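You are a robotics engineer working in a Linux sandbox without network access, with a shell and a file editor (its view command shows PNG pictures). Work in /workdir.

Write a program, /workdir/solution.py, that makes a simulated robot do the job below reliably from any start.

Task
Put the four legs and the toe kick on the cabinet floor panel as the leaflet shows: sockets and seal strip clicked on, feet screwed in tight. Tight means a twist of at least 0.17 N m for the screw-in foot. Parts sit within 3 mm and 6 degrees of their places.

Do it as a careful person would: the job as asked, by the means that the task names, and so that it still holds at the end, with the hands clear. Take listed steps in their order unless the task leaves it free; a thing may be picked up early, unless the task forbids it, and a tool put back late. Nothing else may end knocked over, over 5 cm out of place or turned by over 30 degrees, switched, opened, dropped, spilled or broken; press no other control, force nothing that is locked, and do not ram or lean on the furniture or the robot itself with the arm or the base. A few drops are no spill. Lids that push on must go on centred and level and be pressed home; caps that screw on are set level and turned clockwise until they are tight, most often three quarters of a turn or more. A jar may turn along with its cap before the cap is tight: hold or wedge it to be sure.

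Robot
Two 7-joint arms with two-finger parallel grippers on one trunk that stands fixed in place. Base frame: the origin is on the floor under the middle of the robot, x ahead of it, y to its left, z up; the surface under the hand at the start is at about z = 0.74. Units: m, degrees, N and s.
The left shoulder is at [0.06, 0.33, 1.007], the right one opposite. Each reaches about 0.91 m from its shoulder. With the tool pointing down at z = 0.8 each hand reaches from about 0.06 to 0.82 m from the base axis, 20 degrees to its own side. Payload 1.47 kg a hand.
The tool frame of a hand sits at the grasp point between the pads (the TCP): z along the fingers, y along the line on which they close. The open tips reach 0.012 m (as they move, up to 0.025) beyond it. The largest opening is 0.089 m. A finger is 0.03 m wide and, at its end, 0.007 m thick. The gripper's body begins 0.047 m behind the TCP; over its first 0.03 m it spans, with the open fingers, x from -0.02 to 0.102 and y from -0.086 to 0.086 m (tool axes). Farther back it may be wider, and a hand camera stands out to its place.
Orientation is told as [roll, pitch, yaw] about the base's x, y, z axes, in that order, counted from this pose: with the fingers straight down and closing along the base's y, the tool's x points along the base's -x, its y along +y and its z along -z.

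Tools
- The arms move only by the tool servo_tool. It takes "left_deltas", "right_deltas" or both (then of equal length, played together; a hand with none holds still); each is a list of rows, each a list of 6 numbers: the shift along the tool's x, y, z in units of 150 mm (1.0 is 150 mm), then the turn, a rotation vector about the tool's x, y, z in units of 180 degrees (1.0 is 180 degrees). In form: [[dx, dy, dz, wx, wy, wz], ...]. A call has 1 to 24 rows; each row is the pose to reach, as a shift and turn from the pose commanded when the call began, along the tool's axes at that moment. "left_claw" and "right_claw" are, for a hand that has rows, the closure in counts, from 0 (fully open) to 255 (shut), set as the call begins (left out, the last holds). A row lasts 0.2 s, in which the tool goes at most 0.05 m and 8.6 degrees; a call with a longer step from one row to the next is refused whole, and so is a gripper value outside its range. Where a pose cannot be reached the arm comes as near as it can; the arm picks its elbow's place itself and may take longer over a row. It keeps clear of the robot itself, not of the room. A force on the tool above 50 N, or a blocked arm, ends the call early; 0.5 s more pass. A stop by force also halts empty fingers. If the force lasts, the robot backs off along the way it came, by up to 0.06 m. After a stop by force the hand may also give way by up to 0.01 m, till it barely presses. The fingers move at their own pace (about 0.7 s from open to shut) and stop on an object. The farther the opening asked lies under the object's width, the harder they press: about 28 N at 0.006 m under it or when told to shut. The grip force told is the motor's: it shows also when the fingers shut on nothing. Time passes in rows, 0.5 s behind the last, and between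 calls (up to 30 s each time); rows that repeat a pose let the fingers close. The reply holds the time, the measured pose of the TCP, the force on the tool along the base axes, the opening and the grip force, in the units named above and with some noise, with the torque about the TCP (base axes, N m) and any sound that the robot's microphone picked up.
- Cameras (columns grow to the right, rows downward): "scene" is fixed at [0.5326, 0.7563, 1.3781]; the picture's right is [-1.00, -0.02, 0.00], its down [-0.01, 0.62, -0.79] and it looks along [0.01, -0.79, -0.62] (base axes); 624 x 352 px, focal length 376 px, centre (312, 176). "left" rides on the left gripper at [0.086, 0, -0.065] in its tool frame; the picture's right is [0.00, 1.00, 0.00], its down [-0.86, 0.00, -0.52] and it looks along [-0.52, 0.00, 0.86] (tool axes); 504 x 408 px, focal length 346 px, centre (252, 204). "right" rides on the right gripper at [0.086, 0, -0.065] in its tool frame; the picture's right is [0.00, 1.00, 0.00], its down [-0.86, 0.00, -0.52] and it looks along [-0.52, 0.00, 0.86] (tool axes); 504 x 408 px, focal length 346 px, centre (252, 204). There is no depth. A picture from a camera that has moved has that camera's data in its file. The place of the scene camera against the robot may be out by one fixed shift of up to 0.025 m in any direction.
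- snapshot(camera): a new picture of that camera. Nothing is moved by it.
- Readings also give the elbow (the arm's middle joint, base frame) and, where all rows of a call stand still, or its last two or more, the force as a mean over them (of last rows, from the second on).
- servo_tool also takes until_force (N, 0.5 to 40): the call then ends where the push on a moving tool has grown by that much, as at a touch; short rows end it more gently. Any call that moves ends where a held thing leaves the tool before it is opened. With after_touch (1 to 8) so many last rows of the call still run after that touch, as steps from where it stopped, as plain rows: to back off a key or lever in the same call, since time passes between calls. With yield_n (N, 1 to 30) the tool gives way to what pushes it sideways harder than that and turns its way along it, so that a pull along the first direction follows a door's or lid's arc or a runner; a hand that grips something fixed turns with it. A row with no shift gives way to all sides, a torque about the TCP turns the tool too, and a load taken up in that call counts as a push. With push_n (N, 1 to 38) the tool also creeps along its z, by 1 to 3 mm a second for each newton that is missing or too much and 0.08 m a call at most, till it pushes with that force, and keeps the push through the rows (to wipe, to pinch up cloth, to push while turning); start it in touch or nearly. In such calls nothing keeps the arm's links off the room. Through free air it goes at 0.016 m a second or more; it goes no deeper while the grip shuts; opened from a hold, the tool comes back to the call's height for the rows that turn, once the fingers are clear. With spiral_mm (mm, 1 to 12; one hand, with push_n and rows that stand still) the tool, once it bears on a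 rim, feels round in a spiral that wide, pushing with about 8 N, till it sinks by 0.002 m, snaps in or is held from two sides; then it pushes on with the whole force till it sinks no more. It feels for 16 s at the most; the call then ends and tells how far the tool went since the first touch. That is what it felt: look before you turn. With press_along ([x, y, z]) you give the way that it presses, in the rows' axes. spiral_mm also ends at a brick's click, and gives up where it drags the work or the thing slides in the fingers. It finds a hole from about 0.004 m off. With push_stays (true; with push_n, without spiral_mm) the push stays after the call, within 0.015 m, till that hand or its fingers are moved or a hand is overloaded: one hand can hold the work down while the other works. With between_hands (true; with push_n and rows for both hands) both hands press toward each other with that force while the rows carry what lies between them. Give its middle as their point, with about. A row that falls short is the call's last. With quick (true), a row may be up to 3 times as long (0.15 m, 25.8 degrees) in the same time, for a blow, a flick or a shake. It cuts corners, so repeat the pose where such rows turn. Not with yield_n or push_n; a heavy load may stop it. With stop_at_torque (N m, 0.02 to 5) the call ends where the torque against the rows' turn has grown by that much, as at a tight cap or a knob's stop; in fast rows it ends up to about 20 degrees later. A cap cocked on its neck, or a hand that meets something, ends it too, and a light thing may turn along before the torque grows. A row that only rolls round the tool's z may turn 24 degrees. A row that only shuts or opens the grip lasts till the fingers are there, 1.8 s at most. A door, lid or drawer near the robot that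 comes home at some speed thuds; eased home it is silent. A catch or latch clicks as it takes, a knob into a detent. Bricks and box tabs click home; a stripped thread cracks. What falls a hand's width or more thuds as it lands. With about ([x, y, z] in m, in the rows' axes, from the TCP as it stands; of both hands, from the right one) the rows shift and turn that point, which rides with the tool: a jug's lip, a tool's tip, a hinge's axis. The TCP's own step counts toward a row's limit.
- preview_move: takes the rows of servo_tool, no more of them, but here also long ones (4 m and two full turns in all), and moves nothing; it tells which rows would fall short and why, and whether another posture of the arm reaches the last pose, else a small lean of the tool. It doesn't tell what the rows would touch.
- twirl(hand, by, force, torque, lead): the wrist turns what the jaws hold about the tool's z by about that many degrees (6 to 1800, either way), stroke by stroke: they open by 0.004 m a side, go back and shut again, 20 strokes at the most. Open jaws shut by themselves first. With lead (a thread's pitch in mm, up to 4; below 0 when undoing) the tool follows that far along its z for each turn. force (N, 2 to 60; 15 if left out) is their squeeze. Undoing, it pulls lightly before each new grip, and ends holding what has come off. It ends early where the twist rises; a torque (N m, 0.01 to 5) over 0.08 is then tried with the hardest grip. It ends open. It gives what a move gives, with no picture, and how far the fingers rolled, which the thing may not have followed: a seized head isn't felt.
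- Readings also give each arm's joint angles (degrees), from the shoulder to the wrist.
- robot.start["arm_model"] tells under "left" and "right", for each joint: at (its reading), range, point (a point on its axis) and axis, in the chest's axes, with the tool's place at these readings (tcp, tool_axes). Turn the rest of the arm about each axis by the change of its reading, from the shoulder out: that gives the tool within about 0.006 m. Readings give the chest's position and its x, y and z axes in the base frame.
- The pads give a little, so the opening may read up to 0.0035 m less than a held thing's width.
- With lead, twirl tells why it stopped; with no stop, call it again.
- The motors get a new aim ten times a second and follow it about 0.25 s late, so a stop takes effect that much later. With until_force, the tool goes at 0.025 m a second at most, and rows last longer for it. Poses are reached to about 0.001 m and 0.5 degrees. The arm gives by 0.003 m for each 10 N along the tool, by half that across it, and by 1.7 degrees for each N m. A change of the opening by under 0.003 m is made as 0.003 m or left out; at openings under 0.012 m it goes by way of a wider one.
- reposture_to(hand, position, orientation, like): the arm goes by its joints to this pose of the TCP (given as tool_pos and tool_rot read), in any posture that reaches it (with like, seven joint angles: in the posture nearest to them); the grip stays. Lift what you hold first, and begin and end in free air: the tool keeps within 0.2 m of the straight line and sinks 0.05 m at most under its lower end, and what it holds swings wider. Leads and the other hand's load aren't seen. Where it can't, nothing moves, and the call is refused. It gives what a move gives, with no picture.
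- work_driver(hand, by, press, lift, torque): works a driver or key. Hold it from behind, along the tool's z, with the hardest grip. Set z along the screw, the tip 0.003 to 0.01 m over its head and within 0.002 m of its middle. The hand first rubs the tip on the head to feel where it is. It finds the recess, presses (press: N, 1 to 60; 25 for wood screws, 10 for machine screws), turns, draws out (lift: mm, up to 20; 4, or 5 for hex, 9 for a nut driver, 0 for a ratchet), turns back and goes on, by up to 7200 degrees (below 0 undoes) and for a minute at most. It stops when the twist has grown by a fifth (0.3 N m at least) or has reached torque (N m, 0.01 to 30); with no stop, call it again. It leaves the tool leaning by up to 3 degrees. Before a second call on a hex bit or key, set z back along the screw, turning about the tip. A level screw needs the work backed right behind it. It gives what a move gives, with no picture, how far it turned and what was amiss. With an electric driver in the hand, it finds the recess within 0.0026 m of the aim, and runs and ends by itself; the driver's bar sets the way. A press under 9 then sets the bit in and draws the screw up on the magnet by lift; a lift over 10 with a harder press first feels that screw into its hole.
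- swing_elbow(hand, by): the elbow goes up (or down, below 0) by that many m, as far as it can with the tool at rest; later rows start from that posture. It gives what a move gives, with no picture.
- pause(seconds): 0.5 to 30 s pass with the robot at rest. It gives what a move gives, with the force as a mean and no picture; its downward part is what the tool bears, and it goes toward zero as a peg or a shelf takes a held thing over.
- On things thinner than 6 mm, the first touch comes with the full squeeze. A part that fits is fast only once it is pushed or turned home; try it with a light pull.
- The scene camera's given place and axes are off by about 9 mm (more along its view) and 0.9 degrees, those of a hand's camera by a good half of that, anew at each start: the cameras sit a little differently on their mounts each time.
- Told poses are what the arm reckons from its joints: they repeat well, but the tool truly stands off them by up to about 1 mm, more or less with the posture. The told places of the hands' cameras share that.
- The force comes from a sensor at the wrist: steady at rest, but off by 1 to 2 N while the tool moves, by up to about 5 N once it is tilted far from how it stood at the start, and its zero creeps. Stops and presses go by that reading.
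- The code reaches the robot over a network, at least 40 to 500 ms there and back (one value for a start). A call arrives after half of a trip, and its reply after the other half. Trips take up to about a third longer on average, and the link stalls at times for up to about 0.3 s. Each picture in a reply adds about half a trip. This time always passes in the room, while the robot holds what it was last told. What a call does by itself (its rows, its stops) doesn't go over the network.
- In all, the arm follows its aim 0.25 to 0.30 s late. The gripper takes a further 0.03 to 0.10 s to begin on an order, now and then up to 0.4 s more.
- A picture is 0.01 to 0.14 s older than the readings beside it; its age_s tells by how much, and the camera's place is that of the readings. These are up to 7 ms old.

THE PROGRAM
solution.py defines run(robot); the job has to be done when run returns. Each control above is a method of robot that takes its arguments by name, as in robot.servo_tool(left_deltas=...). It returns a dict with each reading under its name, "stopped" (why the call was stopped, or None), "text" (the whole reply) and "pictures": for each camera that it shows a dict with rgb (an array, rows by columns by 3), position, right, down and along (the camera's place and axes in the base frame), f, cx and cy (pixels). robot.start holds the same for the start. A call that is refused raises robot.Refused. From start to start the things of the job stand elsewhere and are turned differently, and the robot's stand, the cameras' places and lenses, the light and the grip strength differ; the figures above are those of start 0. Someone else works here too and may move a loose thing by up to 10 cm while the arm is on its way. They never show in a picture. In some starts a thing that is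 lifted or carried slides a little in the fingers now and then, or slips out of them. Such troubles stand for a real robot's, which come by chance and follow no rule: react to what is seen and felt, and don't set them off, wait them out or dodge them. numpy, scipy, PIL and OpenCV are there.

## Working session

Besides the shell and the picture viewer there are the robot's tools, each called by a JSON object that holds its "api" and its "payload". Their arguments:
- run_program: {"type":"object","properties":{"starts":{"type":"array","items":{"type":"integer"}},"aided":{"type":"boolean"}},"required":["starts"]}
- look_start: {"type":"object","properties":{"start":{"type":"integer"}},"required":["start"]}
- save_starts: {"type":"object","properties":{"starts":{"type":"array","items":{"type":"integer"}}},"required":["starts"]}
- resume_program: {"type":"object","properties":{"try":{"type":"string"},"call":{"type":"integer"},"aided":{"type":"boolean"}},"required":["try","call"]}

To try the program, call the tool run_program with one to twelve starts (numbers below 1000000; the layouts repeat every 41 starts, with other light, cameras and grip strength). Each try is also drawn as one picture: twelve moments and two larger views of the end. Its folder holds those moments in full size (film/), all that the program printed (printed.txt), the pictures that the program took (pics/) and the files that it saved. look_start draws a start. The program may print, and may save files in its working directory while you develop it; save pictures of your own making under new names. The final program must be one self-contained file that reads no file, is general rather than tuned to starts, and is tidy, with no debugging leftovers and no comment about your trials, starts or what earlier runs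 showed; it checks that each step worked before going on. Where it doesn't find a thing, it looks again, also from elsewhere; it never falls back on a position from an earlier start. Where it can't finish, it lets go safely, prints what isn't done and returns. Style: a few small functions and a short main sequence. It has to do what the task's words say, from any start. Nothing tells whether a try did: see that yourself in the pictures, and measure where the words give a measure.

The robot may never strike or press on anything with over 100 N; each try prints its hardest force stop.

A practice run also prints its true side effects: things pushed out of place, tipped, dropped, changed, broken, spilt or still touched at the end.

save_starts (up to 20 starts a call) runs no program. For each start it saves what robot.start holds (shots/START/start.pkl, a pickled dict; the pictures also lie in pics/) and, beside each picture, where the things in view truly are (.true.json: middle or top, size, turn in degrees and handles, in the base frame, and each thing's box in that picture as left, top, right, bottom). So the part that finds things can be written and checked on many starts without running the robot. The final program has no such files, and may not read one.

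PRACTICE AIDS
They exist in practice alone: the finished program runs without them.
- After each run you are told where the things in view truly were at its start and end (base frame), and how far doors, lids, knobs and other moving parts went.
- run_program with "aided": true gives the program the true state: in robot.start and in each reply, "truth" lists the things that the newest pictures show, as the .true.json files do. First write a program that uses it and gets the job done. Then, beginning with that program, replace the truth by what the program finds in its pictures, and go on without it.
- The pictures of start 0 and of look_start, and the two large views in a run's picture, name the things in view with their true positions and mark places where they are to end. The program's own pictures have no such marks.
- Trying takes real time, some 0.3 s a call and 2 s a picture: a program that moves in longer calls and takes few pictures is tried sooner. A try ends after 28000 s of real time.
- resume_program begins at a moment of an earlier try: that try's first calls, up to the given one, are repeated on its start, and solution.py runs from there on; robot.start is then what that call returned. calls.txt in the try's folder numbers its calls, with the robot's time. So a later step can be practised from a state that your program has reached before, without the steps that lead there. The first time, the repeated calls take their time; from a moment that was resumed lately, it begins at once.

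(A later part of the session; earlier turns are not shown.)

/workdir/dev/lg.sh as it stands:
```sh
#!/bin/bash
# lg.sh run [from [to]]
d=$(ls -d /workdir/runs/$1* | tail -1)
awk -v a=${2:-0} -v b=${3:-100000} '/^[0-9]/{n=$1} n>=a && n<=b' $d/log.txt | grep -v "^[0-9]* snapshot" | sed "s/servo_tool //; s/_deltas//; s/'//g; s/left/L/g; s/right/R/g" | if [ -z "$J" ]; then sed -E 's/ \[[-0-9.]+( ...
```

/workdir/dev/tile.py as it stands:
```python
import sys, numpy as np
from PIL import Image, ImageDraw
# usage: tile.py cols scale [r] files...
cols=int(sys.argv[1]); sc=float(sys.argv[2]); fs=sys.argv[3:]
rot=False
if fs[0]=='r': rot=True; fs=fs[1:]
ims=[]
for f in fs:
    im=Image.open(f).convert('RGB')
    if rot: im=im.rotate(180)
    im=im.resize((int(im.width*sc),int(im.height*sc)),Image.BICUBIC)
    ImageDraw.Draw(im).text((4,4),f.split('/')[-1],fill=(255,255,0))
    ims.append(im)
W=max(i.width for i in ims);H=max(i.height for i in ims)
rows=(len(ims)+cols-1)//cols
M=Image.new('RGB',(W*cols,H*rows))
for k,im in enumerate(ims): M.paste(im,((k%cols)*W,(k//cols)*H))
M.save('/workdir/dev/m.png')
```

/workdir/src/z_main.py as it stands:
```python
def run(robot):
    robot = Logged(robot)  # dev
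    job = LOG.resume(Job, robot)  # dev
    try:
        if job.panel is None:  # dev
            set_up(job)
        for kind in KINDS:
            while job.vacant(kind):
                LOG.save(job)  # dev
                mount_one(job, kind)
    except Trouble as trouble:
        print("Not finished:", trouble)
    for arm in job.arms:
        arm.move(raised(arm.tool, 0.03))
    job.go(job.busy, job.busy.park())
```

```bash
cd /workdir; W=200 dev/lg.sh 012_start20 46 | grep '^#\|push\|until_force=4' | grep -v candid | cut -c1-210; python3 dev/tile.py 6 0.8 runs/012_start20/fit_*
```

```text
# STATE 46
# ===== socket L cost 0.3 [332.5 224.8 783.7 | 0.0 0.0 -87.5] -> [-105.0 100.0 24.0 | 0.0 0.0 0.0] lean 0
# loose socket [-0.2 -0.9 0.0 | 0.0 0.0 -0.0] 0.84
# held socket [-0.8 1.3 0.4 | 0.2 0.5 0.0] [1.4 0.3 -0.4 | 0.2 0.4 -0.0] [0.6642 0.6501]
# panel [388.3 7.7 758.6 | -0.3 0.3 90.5] 0.64
# off [1.3 0.1 21.8 | -0.1 -0.1 -0.1]
# off [-0.6 -0.1 16.5 | -0.1 -0.3 -0.0]
# off [-0.4 0.3 13.4 | 0.1 0.4 0.4]
62 until_force=4,L=6 t=115.5 | [0.2899,-0.0998,0.7995] [0.1,-0.1,45.4] [0.1,0.0,0.5] [0.04,0.02,0.0] 0.044 >> row 4: TOUCH; cmd=line
# off [-0.3 -0.5 9.7 | 0.2 0.4 0.1]
63 push_n=8.0,press_along=[0.002, -0.002, 1.0],spiral_mm=4,L=8 t=132.7 | [0.2868,-0.1012,0.7929] [-0.5,-0.1,45.5] [4.9,-4.1,5.5] [-0.03,-0.1,-0.08] 0.044 >> the L tool went since the first touch: [-0.
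# off [-1.7 2.5 3.1 | -0.3 0.8 0.1]
64 push_n=38.0,press_along=[0.002, 0.009, 1.0],L=8 t=135.0 | [0.2868,-0.1015,0.7862] [-0.1,0.0,45.6] [-0.4,8.8,38.0] [0.37,0.36,-0.08] 0.044 >> heard: snap
# off [-2.0 2.6 -3.6 | 0.1 0.6 0.2]
# panel [384.8 4.1 758.2 | -0.2 0.2 90.4] 0.7
# check socket [0.3 -0.4 -0.4 | 0.1 0.1 0.1] 0.74
# STATE 68
# ===== socket R cost 0.3 [424.6 228.8 783.9 | 0.0 0.0 -87.4] -> [105.0 100.0 24.0 | 0.0 0.0 180.0] lean 0
# loose socket [0.5 -0.1 -0.2 | -0.0 0.0 -0.7] 0.84
# held socket [-1.0 -0.1 -0.0 | 0.1 0.2 0.0] [0.8 0.6 0.0 | -0.2 0.1 -0.0] [0.5022 0.4078]
# panel [385.0 2.5 758.8 | 0.0 0.0 89.7] 0.72
# off [0.3 0.8 23.2 | 0.1 0.2 0.0]
# off [-0.1 -0.4 15.7 | -0.0 0.1 0.0]
# off [0.3 -0.6 12.9 | -0.4 -0.2 -0.5]
83 until_force=4,R=6 t=164.9 | [0.2857,0.1081,0.7988] [-0.4,-0.4,-45.2] [0.2,0.1,-0.1] [-0.05,0.01,-0.01] 0.044 >> row 4: TOUCH; cmd=line
# off [0.5 0.4 9.1 | -0.0 -0.5 0.0]
84 push_n=8.0,press_along=[0.007, 0.007, 1.0],spiral_mm=4,R=8 t=182.2 | [0.2864,0.1091,0.7919] [-0.4,0.0,-45.0] [-5.6,4.7,5.2] [-0.11,0.17,-0.36] 0.044 >> the R tool went since the first touch: [0.000
# off [-0.6 1.1 2.2 | -0.3 -0.2 0.2]
85 push_n=38.0,press_along=[0.0, 0.007, 1.0],R=8 t=184.4 | [0.2872,0.1091,0.7856] [-0.1,0.0,-44.4] [-13.2,-11.4,37.9] [-0.29,0.36,-0.07] 0.0436 >> heard: snap
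# off [-0.6 1.9 -4.1 | -0.1 0.0 0.8]
# panel [385.5 4.3 758.8 | -0.0 0.0 89.8] 0.65
# check socket [0.2 0.3 -0.5 | -0.1 0.1 0.2] 0.88
# STATE 89
# ===== socket L cost 0.3 [328.5 314.9 784.0 | 0.0 0.0 -87.5] -> [105.0 -55.0 24.0 | 0.0 0.0 0.0] lean 0
# loose socket [-2.4 1.4 0.1 | -0.0 -0.0 0.1] 0.79
# held socket [-0.4 0.5 -0.1 | -0.1 1.4 -0.6] [-0.4 -0.5 0.1 | -0.4 -1.3 0.6] [0.6761 0.4574]
# panel [386.7 3.4 759.9 | 0.2 -0.0 90.5] 0.94
# off [0.8 -0.4 23.0 | 0.0 -0.0 -0.1]
# off [-0.4 0.4 15.9 | 0.0 -0.0 -0.1]
# off [-0.0 -0.4 13.1 | 0.0 -0.0 0.0]
105 until_force=4,L=6 t=216.9 | [0.4417,0.1095,0.7981] [-0.1,-1.6,-105.0] [0.4,-0.2,0.7] [0.03,0.02,0.1] 0.044 >> row 4: TOUCH; cmd=line
# off [-0.2 -1.1 8.5 | 0.0 -0.0 0.1]
106 push_n=8.0,press_along=[0.028, 0.002, 1.0],spiral_mm=4,L=8 t=234.1 | [0.4393,0.1154,0.7933] [0.0,-1.9,-105.6] [-4.4,-4.6,10.4] [-0.12,0.15,0.11] 0.044 >> the L tool went since the first touch: [-0
# off [5.7 1.3 3.7 | 0.0 0.3 -0.5]
107 push_n=38.0,press_along=[0.033, 0.0, 0.999],L=8 t=236.3 | [0.4393,0.1151,0.7867] [0.0,-1.4,-105.8] [-15.4,1.2,38.3] [0.28,0.42,0.01] 0.044 >> heard: snap
# off [5.4 1.3 -2.9 | -0.1 -0.2 -0.7]
# panel [383.1 6.3 759.0 | 0.2 -0.5 89.8] 0.5
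# check socket [3.6 -0.2 -1.1 | -0.0 0.0 0.0] 0.83
```

View /workdir/dev/m.png

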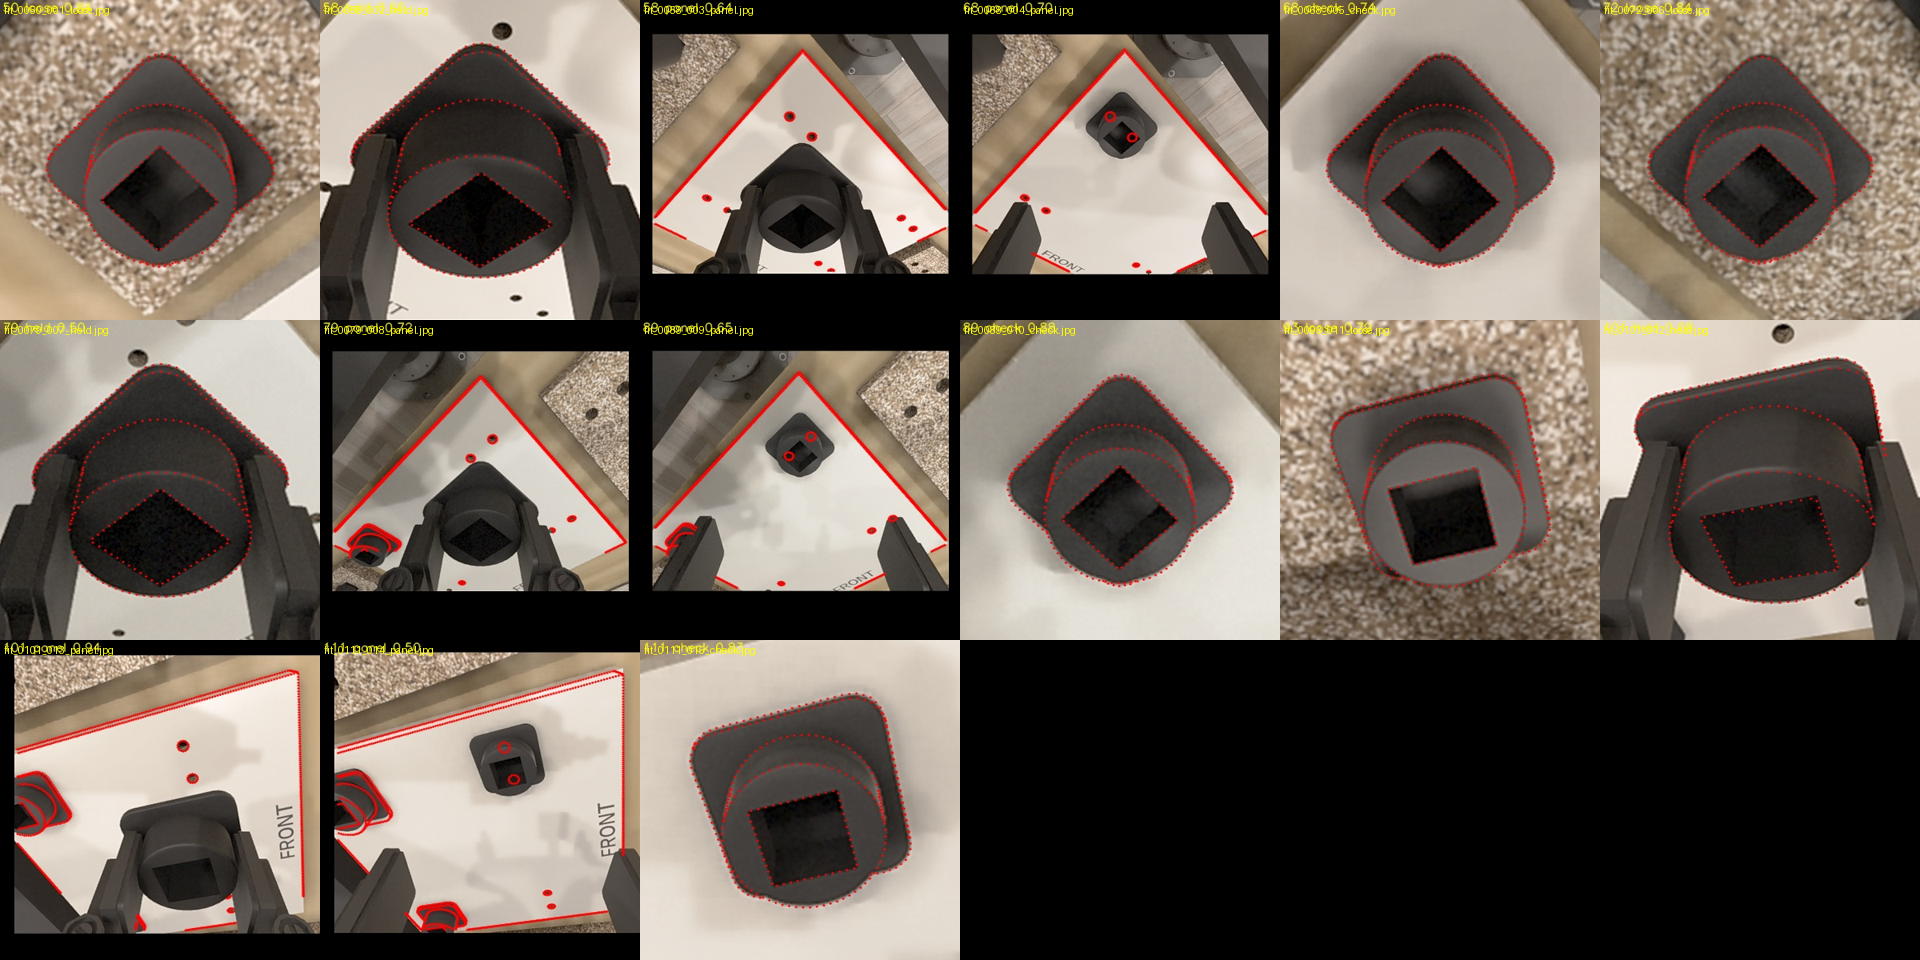

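```bash
cd /workdir; ls; ls src dev runs; wc -l src/*.py; cat dev/build.sh
```

```text
__pycache__
dev
pics
runs
shots
solution.py
src
start0
dev:
ba.py
build.sh
exp_common.py
exp_main.py
lg.sh
lib0.py
lib1.py
m.png
mont.py
proxy.py
reach.py
resume.sh
survey_main.py
sv.py
t1.py
t2.py
t3.py
t4.py
t5.py
t6.py
tile.py
truth.py
u.py
v.py

runs:
002_start1
004_start0
005_start0
006_start0
007_start0
008_start0
009_start0
010_start14
011_start1
011_start13
011_start16
011_start20
011_start22
011_start27
011_start29
011_start3
011_start6
011_start9
012_start0
012_start1
012_start20
013_start0

src:
a_geom.py
b_models.py
c_vision.py
d_arm.py
e_panel.py
f_find.py
g_plan.py
h_job.py
i_steps.py
z_main.py
  162 src/a_geom.py
   79 src/b_models.py
  113 src/c_vision.py
  117 src/d_arm.py
   72 src/e_panel.py
   70 src/f_find.py
   63 src/g_plan.py
  107 src/h_job.py
  135 src/i_steps.py
   15 src/z_main.py
  933 total
#!/bin/bash
# build.sh [main file]: development build with logging; build.sh final: the tidy program
cd /workdir
if [ "$1" = final ]; then cat src/[a-z]_*.py | grep -v '  # dev$' > solution.py
else cat src/[a-y]_*.py dev/proxy.py ${1:-src/z_main.py} > solution.py; fi
python3 -m py_compile solution.py && wc -l solution.py
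```

```bash
cd /workdir; cat src/a_geom.py src/b_models.py
```

```text
"""Assemble the cabinet base: sockets, tubes, clips, feet, toe kick and seal strip.

Each hand calibrates its camera on the holes of the floor panel.  Parts are
found by their outlines and measured by fitting edge models to the pictures,
before the grasp, in the fingers and once more when they are in place.
"""
import itertools
from dataclasses import dataclass

import cv2
import numpy as np
from scipy import ndimage
from scipy.optimize import least_squares
from scipy.spatial.transform import Rotation

inv = np.linalg.inv


class Trouble(Exception):
    """A step did not work; the message says what was seen or felt."""


# ---------------------------------------------------------------- poses

def pose(x=0.0, y=0.0, z=0.0, yaw=0.0, pitch=0.0, roll=0.0):
    result = np.eye(4)
    result[:3, :3] = Rotation.from_euler("xyz", [roll, pitch, yaw], degrees=True).as_matrix()
    result[:3, 3] = x, y, z
    return result


def twist(shift, turn):
    """The pose made of a shift and a rotation vector."""
    result = pose(*shift)
    result[:3, :3] = Rotation.from_rotvec(turn).as_matrix()
    return result


def apply(frame, points):
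    return np.asarray(points, float) @ frame[:3, :3].T + frame[:3, 3]


def turn_of(frame):
    return Rotation.from_matrix(frame[:3, :3]).as_rotvec()


def yaw_of(frame):
    return np.degrees(np.arctan2(frame[1, 0], frame[0, 0]))


def tilt_of(frame):
    return np.degrees(np.arccos(np.clip(frame[2, 2], -1.0, 1.0)))


def distance(a, b):
    return np.linalg.norm(a[:3, 3] - b[:3, 3])


def wrap(angle, period=360.0):
    return (angle + period / 2) % period - period / 2


def unit(vectors):
    return vectors / np.maximum(np.linalg.norm(vectors, axis=-1, keepdims=True), 1e-12)


DOWN = pose(pitch=180.0)


# ---------------------------------------------------------------- shapes

def circle(radius, x=0.0, y=0.0):
    angles = np.linspace(0.0, 2 * np.pi, 36, endpoint=False)
    return np.c_[x + radius * np.cos(angles), y + radius * np.sin(angles)]


def rectangle(width, depth, x=0.0, y=0.0, radius=0.0):
    corners = np.array([[1, 1], [-1, 1], [-1, -1], [1, -1]]) * [width / 2 - radius, depth / 2 - radius]
    angles = np.radians(np.linspace(0, 90, 5 if radius else 1) + 90 * np.arange(4)[:, None])
    arcs = radius * np.stack([np.cos(angles), np.sin(angles)], -1)
    return (corners[:, None] + arcs).reshape(-1, 2) + [x, y]


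def trace(corners, spacing=0.002):
    """Evenly spaced points along a line through the corners, and its direction there."""
    legs = np.diff(corners, axis=0)
    run = np.r_[0.0, np.cumsum(np.linalg.norm(legs, axis=1))]
    count = max(1, round(run[-1] / spacing))
    at = (np.arange(count) + 0.5) * run[-1] / count
    leg = np.searchsorted(run, at) - 1
    directions = unit(legs[leg])
    return np.c_[corners[leg] + directions * (at - run[leg])[:, None], directions]


def rim(outline, z):
    return trace(np.c_[np.vstack([outline, outline[:1]]), np.full(len(outline) + 1, z)])


class Prism:
    """A convex outline drawn out between two heights."""

    def __init__(self, outline, bottom, top=0.0, sharp=True):
        self.outline, self.bottom, self.top, self.sharp = outline, bottom, top, sharp
        sides = unit(np.roll(outline, -1, axis=0) - outline) @ [[0, -1, 0], [1, 0, 0]]
        self.normals = np.vstack([sides, [0, 0, 1], [0, 0, -1]])
        self.offsets = np.r_[(sides[:, :2] * outline).sum(1), top, -bottom]
        self.corners = np.vstack([np.c_[outline, np.full(len(outline), z)] for z in (bottom, top)])
        self.rims = np.vstack([rim(outline, top), rim(outline, bottom)])

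    def edges(self, eye):
        facing = (self.normals @ eye > self.offsets)[:-2]
        flanks = self.outline[facing != np.roll(facing, 1)]
        return np.vstack([self.rims] + [trace(np.array([[*p, self.bottom], [*p, self.top]])) for p in flanks])

    def hides(self, points, eye):
        room = self.offsets - 0.0003 - points @ self.normals.T
        rate = (eye - points) @ self.normals.T
        at = room / np.where(np.abs(rate) < 1e-12, 1e-12, rate)
        enter = np.where(rate <= -1e-12, at, 0.0).max(1)
        leave = np.where(rate > -1e-12, at, 1.0).min(1)
        return np.maximum(enter, 0.0) < leave

    def gap(self, points):
        return (points @ self.normals.T - self.offsets).max(1).min()


class Shape:
    """Convex solids, and the rims of the hollows in their top faces."""

    def __init__(self, prisms, hollows=()):
        self.prisms, self.hollows = prisms, hollows
        self.corners = np.vstack([prism.corners for prism in prisms])

    def edges(self, eye):
        return np.vstack([prism.edges(eye) for prism in self.prisms if prism.sharp]
                         + [rim(outline, 0.0) for outline in self.hollows] + [np.zeros((0, 6))])


class Thing:
    """A shape at a pose."""

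    def __init__(self, shape, frame):
        self.shape, self.pose = shape, frame

    def edges(self, eye):
        edges = self.shape.edges(apply(inv(self.pose), eye))
        return np.c_[apply(self.pose, edges[:, :3]), edges[:, 3:] @ self.pose[:3, :3].T]

    def hides(self, points, eye):
        back = inv(self.pose)
        points, eye = apply(back, points), apply(back, eye)
        return np.any([prism.hides(points, eye) for prism in self.shape.prisms], axis=0)

    def gap(self, points):
        points = apply(inv(self.pose), points)
        return min(prism.gap(points) for prism in self.shape.prisms)

    def heights(self):
        z = apply(self.pose, self.shape.corners)[:, 2]
        return z.min(), z.max()


# ---------------------------------------------------------------- the parts
# Every part has its origin in the middle of its top face.  The panel's front is toward its -y.

TABLE = 0.740
LEGS = [(x, y) for y in (-0.055, 0.100) for x in (-0.105, 0.105)]
HOLES = np.array([(x + peg, y, 0.0) for x, y in LEGS for peg in (-0.016, 0.016)])
PANEL = Shape([Prism(rectangle(0.305, 0.300), -0.018)], [circle(0.0046, x, y) for x, y, _ in HOLES])

SOCKET = Shape([Prism(circle(0.022), -0.020), Prism(rectangle(0.056, 0.056, radius=0.009), -0.024, -0.020)]
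               + [Prism(circle(0.0045, x), -0.035, -0.024, sharp=False) for x in (-0.016, 0.016)],
               [rectangle(0.0242, 0.0242)])
TUBE = Shape([Prism(circle(0.017), -0.055), Prism(rectangle(0.023, 0.023), -0.074, -0.055)], [circle(0.0115)])
CLIP = Shape([Prism(circle(0.022), -0.016), Prism(rectangle(0.006, 0.010, y=-0.026), -0.016),
              Prism(rectangle(0.018, 0.003, y=-0.0325), -0.016)], [circle(0.0175)])
FOOT = Shape([Prism(circle(0.0243), -0.012), Prism(circle(0.0098), -0.046, -0.012)])
KICK = Shape([Prism(rectangle(0.300, 0.012), -0.096)]
             + [Prism(rectangle(0.026, 0.008, x, 0.010), -0.080, -0.053) for x in (-0.105, 0.105)])
STRIP = Shape([Prism(rectangle(0.300, 0.018), -0.013)])
BOARD = Thing(Shape([Prism(rectangle(4.0, 4.0), -0.5, sharp=False)]), pose(z=TABLE + 0.020))


@dataclass(eq=False)
class Kind:
    """A kind of part, and how it is handled.  Lengths in m, angles in degrees."""
    name: str
    shape: Shape
    places: list       # where its tops belong, in the panel's frame
    stored: float      # the height of its top over the table while it is on its board
    symmetry: int      # it fits the same after this turn
    width: float       # between the fingers
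    depth: float       # of the fingertips under its top
    holds: list        # the hand's yaw and its shift along the part's x
    entry: float       # it meets its mate this far above its place
    push: float = 0.0  # N that bring it home
    clicks: bool = False


def on_legs(z, count=4):
    return [pose(x, y, z) for x, y in LEGS[:count]]


ALL_ROUND = [(yaw, 0.0) for yaw in range(0, 360, 15)]
SOCKETS = Kind("socket", SOCKET, on_legs(0.024), 0.044, 180, 0.044, 0.017, ALL_ROUND, 0.011, 38.0, True)
TUBES = Kind("tube", TUBE, on_legs(0.079), 0.079, 90, 0.034, 0.030, ALL_ROUND, 0.019, 25.0)
CLIPS = Kind("clip", CLIP, on_legs(0.040, 2), 0.036, 360, 0.044, 0.013,
             [hold for hold in ALL_ROUND if abs(wrap(hold[0], 180)) >= 45], 0.055)
FEET = Kind("foot", FOOT, on_legs(0.119), 0.051, 45, 0.048, 0.014, ALL_ROUND, 0.006)
KICKS = Kind("toe kick", KICK, [pose(0.0, -0.0977, 0.096)], 0.104, 360, 0.012, 0.030,
             [(180, 0.035), (0, -0.035)], 0.024)
STRIPS = Kind("seal strip", STRIP, [pose(0.0, -0.0977, 0.100)], 0.041, 180, 0.018, 0.011,
              [(0, 0.0), (180, 0.0)], 0.009, 38.0, True)
KINDS = SOCKETS, TUBES, CLIPS, FEET, KICKS, STRIPS


class Part(Thing):
    def __init__(self, kind, frame):
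        super().__init__(kind.shape, frame)
        self.kind = kind

    def moved(self, motion):
        return Part(self.kind, motion @ self.pose)


def fingertip(opening):
    """How far the fingertips reach beyond the TCP; the fingers swing on 55 mm links."""
    return np.sqrt(0.055 ** 2 - (opening / 2 - 0.009) ** 2) - 0.030


def fingers(tool, opening):
    """The two fingers as things that get in the camera's way."""
    tip = fingertip(opening)
    pad = np.array([[0.009, tip], [-0.009, tip], [-0.016, tip - 0.025], [-0.016, -0.06],
                    [0.016, -0.06], [0.016, tip - 0.025]])
    shape = Shape([Prism(pad, opening / 2 - 0.0005, opening / 2 + 0.008),
                   Prism(pad - [0.0, 0.012], opening / 2, opening / 2 + 0.013),
                   Prism(pad - [0.0, 0.030], opening / 2, opening / 2 + 0.035)])
    return [Thing(shape, tool @ pose(yaw=yaw, roll=90.0)) for yaw in (0.0, 180.0)]
```

```bash
cd /workdir; cat src/c_vision.py src/d_arm.py
```

```text
# ---------------------------------------------------------------- measuring in pictures

def camera_pose(picture):
    frame = pose(*picture["position"])
    axes = np.column_stack([picture["right"], picture["down"], picture["along"]])
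    frame[:3, :3] = Rotation.from_matrix(axes).as_matrix()
    return frame


class View:
    """A picture with the pose of its camera, and the things in the hand that block the view."""

    def __init__(self, picture, mount, blockers=()):
        self.rgb = picture["rgb"].astype(np.float32)
        self.smooth = cv2.GaussianBlur(self.rgb, (0, 0), 0.7)
        self.told = camera_pose(picture)
        self.pose = self.told @ mount
        self.focal = picture["f"]
        self.centre = np.array([picture["cx"], picture["cy"]]) - 0.5
        self.blockers = list(blockers)

    @property
    def eye(self):
        return self.pose[:3, 3]

    def project(self, points):
        local = apply(inv(self.pose), points)
        return self.centre + self.focal * local[..., :2] / np.maximum(local[..., 2:], 1e-3)

    def on_level(self, pixels, z):
        rays = np.c_[(pixels - self.centre) / self.focal, np.ones(len(pixels))] @ self.pose[:3, :3].T
        return self.eye + rays * (z - self.eye[2]) / rays[:, 2:]

    def shows(self, points, others=(), border=4):
        """Which points lie in the picture with nothing in front of them."""
        pixels = self.project(points)
        seen = ((pixels > border) & (pixels < np.array(self.rgb.shape[1::-1]) - 1 - border)).all(1)
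        for thing in (*self.blockers, *others):
            if seen.any():
                seen[seen] = ~thing.hides(points[seen], self.eye)
        return seen


def sample(image, pixels):
    pixels = pixels.astype(np.float32)
    rows = pixels.reshape(len(pixels), -1, 2)
    values = cv2.remap(image, rows[..., 0], rows[..., 1], cv2.INTER_LINEAR, borderMode=cv2.BORDER_REPLICATE)
    return values.reshape(pixels.shape[:-1] + image.shape[2:])


def seek_edges(view, pixels, along, reach):
    """Look across each expected edge: how far off the real one lies (px), and how clear it is (0 to 1)."""
    across = along @ [[0, 1], [-1, 0]]
    steps = np.arange(-reach - 3.0, reach + 3.1, 0.5)
    patch = sample(view.smooth, pixels[:, None, None] + steps[:, None, None] * across[:, None, None]
                   + np.linspace(-4, 4, 5)[:, None] * along[:, None, None])
    profile = patch.mean(2)
    slope = np.linalg.norm(profile[:, 2:] - profile[:, :-2], axis=2)[:, 4:-4]
    grain = ndimage.uniform_filter1d(np.linalg.norm(patch.std(2), axis=2), 3, axis=1)
    calm_side = np.minimum(grain[:, :-10], grain[:, 10:])
    clarity = slope / (2.0 + calm_side + 0.01 * profile[:, 5:-5].sum(2))
    peaks = (slope[:, 1:-1] >= slope[:, :-2]) & (slope[:, 1:-1] > slope[:, 2:])
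    merit = peaks * np.minimum(clarity[:, 1:-1], 4.0) / (1 + (steps[6:-6] / reach) ** 2)
    best, rows = merit.argmax(1) + 1, np.arange(len(pixels))
    before, peak, after = (slope[rows, best + k] for k in (-1, 0, 1))
    offset = steps[best + 5] + np.clip(0.25 * (after - before) / (2 * peak - before - after + 1e-6), -0.25, 0.25)
    return offset, np.clip(clarity[rows, best] - 0.5, 0.0, 1.0) * peaks[rows, best - 1]


def edge_errors(view, edges, pivot, reach):
    """Edge offsets, their clarity, and how they change with a shift and a turn about the pivot."""
    points = edges[:, :3]
    pixels = view.project(points)
    along = unit(view.project(points + 1e-4 * edges[:, 3:]) - pixels)
    offset, clarity = seek_edges(view, pixels, along, reach)
    across = along @ [[0, 1], [-1, 0]]
    by_shift = np.stack([((view.project(points + 1e-5 * axis) - pixels) * across).sum(1) / 1e-5
                         for axis in np.eye(3)], 1)
    return offset, clarity, np.c_[by_shift, np.cross(points - pivot, by_shift)]


def fit(things, views, slack, others=(), axes=np.eye(3), reaches=(8, 5, 3, 2, 2)):
    """Move the things together till their edges lie on those in the pictures.

    slack is how far they may be off along the axes (m) and about them (degrees).
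    Returns the first thing's new pose and the share of the visible edges that was found.
    """
    pivot = things[0].pose[:3, 3]
    both = np.kron(np.eye(2), axes)
    prior = both @ np.diag(np.maximum(np.r_[slack[:3], np.radians(slack[3:])], 1e-6) ** -2.0) @ both.T
    seen = []
    for view in views:
        edges = np.vstack([thing.edges(view.eye) for thing in things])
        edges = edges[view.shows(edges[:, :3], (*things, *others))]
        if len(edges):
            seen.append((view, edges))
    if sum(len(edges) for _, edges in seen) < 20:
        return things[0].pose, 0.0
    change, motion = np.zeros(6), np.eye(4)
    for reach in reaches:
        found = [edge_errors(view, np.c_[apply(motion, edges[:, :3]), edges[:, 3:] @ motion[:3, :3].T],
                             pivot + change[:3], reach) for view, edges in seen]
        offset, clarity, rates = (np.concatenate(column) for column in zip(*found))
        step = np.zeros(6)
        for spread in reach * np.array([1.0, 0.6, 0.4, 0.3, 0.3]):
            weighted = rates.T * 0.25 * clarity / (1 + ((offset - rates @ step) / spread) ** 2) ** 2
            step = np.linalg.solve(weighted @ rates + prior, weighted @ offset - prior @ change)
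        change += step
        motion = twist(pivot + change[:3], change[3:]) @ pose(*-pivot)
    support = np.mean(clarity * (np.abs(offset - rates @ step) < 1.0))
    return motion @ things[0].pose, support


# ---------------------------------------------------------------- the arms

CAMERA = pose(0.087, 0.0, -0.065, yaw=90.0, roll=-31.0)
OPEN = 0.0888
STRETCH = 0.638


def hand_pose(position, yaw, lean=0.0):
    """The tool pointing down, or leaning so that its fingers point to the camera's side."""
    return pose(*position, yaw, lean) @ DOWN


def raised(frame, height):
    return pose(z=height) @ frame


def drawn_back(tool):
    """The pose behind this one from which the camera sees what the fingers work on."""
    return tool @ pose(z=-0.10)


class Arm:
    """One arm with its gripper and camera."""

    def __init__(self, robot, side):
        self.robot, self.side = robot, side
        self.shoulder = np.add(robot.start["chest position"], robot.start["arm_model"][side]["point"][0])
        self.mount = np.eye(4)
        self.held = None
        self.read(robot.start)

    def read(self, reply):
        self.tool = pose(*reply[self.side + "_tool_pos"], *reply[self.side + "_tool_rot"][::-1]) @ DOWN
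        self.force = np.array(reply[self.side + "_contact_force"])
        self.torque = np.array(reply[self.side + "_ft_torque"])
        self.opening = reply[self.side + "_grip_width"]
        return reply

    def stretch(self, tool):
        """The distance from the shoulder to the wrist that this pose needs."""
        offset = tool[:3, 3] - 0.247 * tool[:3, 2] - self.shoulder
        along = offset @ tool[:3, 2]
        return np.hypot(along, np.sqrt(max(offset @ offset - along ** 2, 0.0)) - 0.076)

    def within_reach(self, tool):
        while self.stretch(tool) > STRETCH:
            tool = pose(*0.002 * unit(self.shoulder - tool[:3, 3])[:2]) @ tool
        return tool

    def easy_yaw(self, position):
        """The yaw at which the last joint stands in the middle of its range."""
        x, y = position[:2] - self.shoulder[:2]
        return np.degrees(np.arctan2(y, x)) + 180.0

    def wind(self, tool):
        return wrap(yaw_of(tool @ DOWN) - self.easy_yaw(tool[:3, 3]))

    def line(self, start, end, step=0.045):
        """Poses from start to end; the wrist turns the way round that its range allows."""
        a, b = (np.r_[tool[:3, 3], self.easy_yaw(tool[:3, 3]) + self.wind(tool),
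                      Rotation.from_matrix((tool @ DOWN)[:3, :3]).as_euler("xyz", degrees=True)[1::-1]]
                for tool in (start, end))
        count = int(max(distance(start, end) / step, np.linalg.norm((b - a)[3:]) / 7.5)) + 1
        return [pose(*(a + (b - a) * k / count)) @ DOWN for k in range(1, count + 1)]

    def play(self, poses, opening=None, **options):
        """Run through the poses, in as many calls as that takes; a stop ends it."""
        if opening is not None:
            options[self.side + "_claw"] = int(np.clip(round((OPEN - opening) / 0.000349), 0, 255))
        for first in range(0, len(poses), 24):
            steps = [inv(self.tool) @ tool for tool in poses[first:first + 24]]
            options[self.side + "_deltas"] = [np.r_[s[:3, 3] / 0.15, turn_of(s) / np.pi].tolist() for s in steps]
            reply = self.read(self.robot.servo_tool(**options))
            if reply["stopped"]:
                break
        return reply

    def move(self, tool, step=0.045, **options):
        return self.play(self.line(self.tool, tool, step), **options)

    def travel(self, goal, height, opening=None):
        """Go to the goal through free air, crossing over at this height or above."""
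        corners = [self.tool] + [raised(tool, max(0.0, height - tool[2, 3])) for tool in (self.tool, goal)] + [goal]
        path = [self.within_reach(tool) for start, end in zip(corners, corners[1:])
                for tool in self.line(start, end, 0.04)]
        reply = self.play(path, opening)
        if reply["stopped"]:
            raise Trouble(f"the {self.side} arm was stopped: {reply['stopped']}")

    def park(self):
        place = self.shoulder + [0.24, 0.45 * self.shoulder[1], 0.03]
        return hand_pose(place, 180.0)

    def straighten(self):
        """Go to the parking place with the elbow up and the wrist unwound."""
        frame = self.park() @ DOWN
        self.read(self.robot.reposture_to(hand=self.side, position=frame[:3, 3].tolist(),
                                          orientation=[0.0, 0.0, yaw_of(frame)],
                                          like=[0.0, -30.0, 0.0, 130.0, 0.0, 70.0, 0.0]))

    def load(self):
        """The held part where it is now."""
        return self.held.moved(self.tool)

    def snap(self):
        picture = self.robot.snapshot(camera=self.side)["pictures"][self.side]
        return View(picture, self.mount, fingers(self.tool, self.opening))

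    def aim(self, target, reach, wind, lean):
        """The pose from which the camera looks at the target."""
        return hand_pose(target, self.easy_yaw(target) + wind, lean) @ pose(*-apply(CAMERA, [0, 0, reach]))

    def look(self, target, reach, wind=0.0, lean=30.0):
        self.travel(self.aim(target, reach, wind, lean), 0.93)
        return self.snap()
```

```bash
cd /workdir; cat src/e_panel.py src/f_find.py src/g_plan.py
```

```text
# ---------------------------------------------------------------- the panel and the cameras' mounts

def dark_spots(view):
    """The middles of small round dark spots on a bright ground."""
    grey = view.rgb.mean(2)
    ground = cv2.morphologyEx(grey, cv2.MORPH_CLOSE, cv2.getStructuringElement(cv2.MORPH_ELLIPSE, (31, 31)))
    shade = grey / np.maximum(ground, 1.0)
    _, labels, boxes, _ = cv2.connectedComponentsWithStats((shade < 0.6).astype(np.uint8))
    spots = []
    for label, (x, y, width, height, area) in enumerate(boxes):
        inside = min(x, y, grey.shape[1] - x - width, grey.shape[0] - y - height) > 4
        if inside and 0.55 * width * height < area and 10 < area < 600:
            window = np.s_[y - 4:y + height + 4, x - 4:x + width + 4]
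            spot = ndimage.binary_dilation(labels[window] == label, iterations=2)
            around = ndimage.binary_dilation(spot, iterations=2) & ~spot
            if shade[window][around].min() > 0.68 and grey[window][around].mean() > 60:
                weight = spot * np.clip(0.75 - grey[window] / np.median(grey[window][around]), 0.0, 0.35)
                spots.append(np.add(ndimage.center_of_mass(weight)[::-1], [x - 4, y - 4]))
    return np.reshape(spots, (-1, 2))


def match_holes(view, spots, panel, slack):
    """Pair holes with spots, for the shift of the panel within the slack that pairs the most."""
    offsets = view.on_level(spots, panel[2, 3]) - apply(panel, HOLES)[:, None]
    shifts = [np.zeros(3), *offsets[np.linalg.norm(offsets, axis=2) < slack]]
    holes, matches = max((np.nonzero(np.linalg.norm(offsets - shift, axis=2) < 0.009) for shift in shifts),
                         key=lambda pairs: len(pairs[0]))
    return holes, spots[matches]


def find_panel(view):
    """The panel's rough pose from its pattern of holes; its outline tells the front from the back."""
    spots = dark_spots(view)
    points = view.on_level(spots, TABLE + 0.018)
    best, best_merit = None, 0.0
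        if abs(np.linalg.norm(b - a) - 0.210) > 0.010:
            continue
        for hole in HOLES[[0, 1, 4, 5]]:
            guess = pose(*a, np.degrees(np.arctan2(*(b - a)[1::-1]))) @ pose(*-hole)
            count = len(match_holes(view, spots, guess, 0.0)[0])
            if count >= 6 and (best is None or distance(best, guess) > 0.02):
                guess, support = fit([Thing(PANEL, guess)], [view], (0.005, 0.005, 0.005, 0, 0, 2))
                if support > best_merit:
                    best, best_merit = guess, support
    return best


def calibrate(arm, panel):
    """Find how the camera sits on the hand from the holes seen from several sides; returns the panel's pose."""
    middle = apply(panel, HOLES.mean(0))
    sights = []
    for reach, wind, lean in ((0.32, 130, 0), (0.34, 70, 20), (0.24, 20, 45), (0.36, -10, 35),
                              (0.34, -70, 20), (0.30, -130, 0)):
        view = arm.look(middle, reach, wind * np.sign(arm.shoulder[1]), lean)
        sights.append((view, *match_holes(view, dark_spots(view), panel, 0.04)))

    def errors(values):
        misses = []
        for view, holes, spots in sights:
            view.pose = view.told @ twist(values[:3], values[3:6])
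            misses.append(view.project(apply(pose(*values[6:]), HOLES[holes])) - spots)
        return np.r_[np.concatenate(misses).ravel(), values[:3] / 0.03, values[3:6] / 0.05]

    result = least_squares(errors, np.r_[np.zeros(6), panel[:3, 3], yaw_of(panel)], x_scale="jac", loss="cauchy")
    LOG.note("calibrate", arm.side, [len(s[1]) for s in sights], result.x, np.sqrt(np.mean(result.fun ** 2)))  # dev
    if len(result.fun) < 50 or np.percentile(np.abs(result.fun), 90) > 0.8:
        raise Trouble("the holes of the panel do not agree between the pictures")
    arm.mount = twist(result.x[:3], result.x[3:6])
    return pose(*result.x[6:])


# ---------------------------------------------------------------- finding parts

CELL = 0.002


class Map:
    """The views of a stretch of the table, laid on level planes to match outlines in."""

    def __init__(self, views, middle, span):
        self.views, self.fields = views, {}
        steps = np.arange(-span, span, CELL)
        self.grid = np.stack(np.meshgrid(middle[0] + steps, middle[1] + steps, [0.0]), -1)[:, :, 0]
        self.tones = []
        for view in views:
            red, green, blue = cv2.GaussianBlur(view.rgb, (0, 0), 1.2).transpose(2, 0, 1) + 10.0
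            self.tones.append(np.dstack([0.25 * np.log(green), (red - blue) / (red + blue)]))

    def field(self, z):
        """The direction of the edges on this level, as complex numbers of twice its angle."""
        if z not in self.fields:
            total, count = 0.0, 0
            for view, tones in zip(self.views, self.tones):
                pixels = view.project(self.grid + [0.0, 0.0, z])
                by_y, by_x = np.gradient(sample(tones, pixels), axis=(0, 1))
                slopes = (by_y - 1j * by_x) ** 2
                inside = ((pixels > 0) & (pixels < tones.shape[1::-1])).all(2)
                total = total + inside * slopes.sum(2) / (np.abs(slopes).sum(2) + 0.025 ** 2)
                count = count + inside
            self.fields[z] = ndimage.gaussian_filter(total / np.maximum(count, 2), 0.7)
        return self.fields[z]

    def score(self, thing):
        """How well the thing's outline from above fits with its origin over each cell."""
        eye = thing.pose[:3, 3] + [0.0, 0.0, 0.3]
        edges = thing.edges(eye)
        edges = edges[~thing.hides(edges[:, :3], eye) & (np.abs(edges[:, 5]) < 0.7)]
        cells = np.round(edges[:, 1::-1] / CELL).astype(int)
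        size, levels = np.abs(cells).max(), np.round(edges[:, 2] / 0.004) * 0.004
        total = 0.0
        for z in np.unique(levels):
            kernel = np.zeros((2 * size + 1, 2 * size + 1), complex)
            np.add.at(kernel, tuple(cells[levels == z].T + size), (edges[levels == z, 3:5] @ [1, 1j]) ** 2)
            total = total + sum(cv2.filter2D(part(self.field(z)), -1, part(kernel), borderType=cv2.BORDER_CONSTANT)
                                for part in (np.real, np.imag))
        return total / len(edges)

    def matches(self, shape, frames, count):
        """The best places for the shape in any of these attitudes."""
        scores = np.array([self.score(Thing(shape, frame)) for frame in frames])
        best = scores.max(0)
        peaks = np.argwhere(best == ndimage.maximum_filter(best, 15))
        peaks = peaks[np.argsort(-best[tuple(peaks.T)])[:count]]
        return [(best[y, x], pose(*self.grid[y, x]) @ frames[scores[:, y, x].argmax()]) for y, x in peaks]


def find_parts(kind, views, middle, span, known):
    """The parts of this kind that stand in the views and are none of the known things."""
    small = kind.width > 0.02
    yaws = {SOCKETS: np.arange(-135, -45, 15), TUBES: [0], FEET: [0]}.get(kind, np.arange(0, 360, 10 if small else 1.5))
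    frames = [pose(z=TABLE + kind.stored, yaw=yaw) for yaw in yaws]
    found = []
    for score, frame in Map(views, middle, span).matches(kind.shape, frames, len(kind.places) + 2):
        frame, support = fit([Part(kind, frame)], views, (0.003, 0.003, 0.002, 0, 0, 5), [BOARD])
        LOG.note("candidate", kind.name, desc(frame), round(score, 2), round(support, 2))  # dev
        if score + support > 0.92 and all(distance(frame, other.pose) > (0.03 if small else 0.1)
                                           for other in known + found if other.kind is kind):
            found.append(Part(kind, frame))
    return found[:len(kind.places)]


# ---------------------------------------------------------------- choosing the hand and the grip

LEANS = (0, 7, 14, 21, 28)
SPREAD = 0.018


def grip(kind, yaw, shift, lean):
    """The tool's pose in the frame of the part that it holds."""
    height = 0.009 * np.sin(np.radians(lean)) - kind.depth / 2
    return hand_pose([shift, 0.0, height], yaw, lean) @ pose(z=kind.depth / 2 - fingertip(kind.width))


def hand_points(opening):
    """Points on the outside of the fingers, the gripper's body and the camera, in the tool's frame."""
    tip, side = fingertip(opening), opening / 2
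    rings = [(0.010, side, tip), (0.010, side + 0.008, tip), (0.016, side + 0.013, tip - 0.025),
             (0.016, side + 0.030, -0.025)] + [(0.020, y, -0.047) for y in np.linspace(0.01, side + 0.042, 5)]
    points = [(a * x, b * y, z) for x, y, z in rings for a in (-1, 0, 1) for b in (-1, 1)]
    return np.array(points + [(x, y, -0.047) for x in (0.04, 0.06, 0.08, 0.102) for y in (-0.02, 0.0, 0.02)])


def strain(arm, tool, kind, obstacles):
    """How awkward this pose is for the arm and the open hand; infinite where it will not do."""
    stretch, wind = arm.stretch(raised(tool, 0.025)), abs(arm.wind(tool))
    if stretch > STRETCH - 0.004 or wind > 150:
        return np.inf
    points = apply(tool, hand_points(kind.width + SPREAD))
    gap = min((thing.gap(points) for thing in obstacles), default=1.0)
    if gap < 0.003:
        return np.inf
    return (max(0.0, stretch - 0.59) / 0.03) ** 2 + (max(0.0, wind - 100) / 40) ** 2 + (max(0.0, 0.015 - gap) / 0.008) ** 2


def near(things, frame):
    return [thing for thing in things if thing.gap(frame[None, :3, 3]) < 0.13 and thing.pose is not frame]


def turned_places(kind, place):
    return [place @ pose(yaw=yaw) for yaw in range(0, 360, kind.symmetry)]


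def best_way(job, kind, place):
    """The cheapest way to bring a part to this place: its cost, the arm, the part, the grip and the part's turn."""
    best = (np.inf,)
    things = job.things()
    around = near(things, job.panel @ place)
    inward = unit(job.panel[:3, 3] - (job.panel @ place)[:3, 3])
    for lean, arm, (yaw, shift) in itertools.product(LEANS, job.arms, kind.holds):
        hold = grip(kind, yaw, shift, lean)
        cost = lean / 7.0 + 0.3 * (arm is not job.busy)
        if cost >= best[0]:
            continue
        tools = [(job.panel @ turned @ hold, turned) for turned in turned_places(kind, place)]
        putting, turned = min(((strain(arm, tool, kind, around) + 0.5 * (1 + tool[:3, 0] @ inward), turned)
                               for tool, turned in tools), key=lambda option: option[0])
        for part in job.loose:
            if part.kind is kind and cost + putting < best[0]:
                total = cost + putting + strain(arm, part.pose @ hold, kind, near(things, part.pose))
                if total < best[0]:
                    best = total, arm, part, hold, turned
    return best
```

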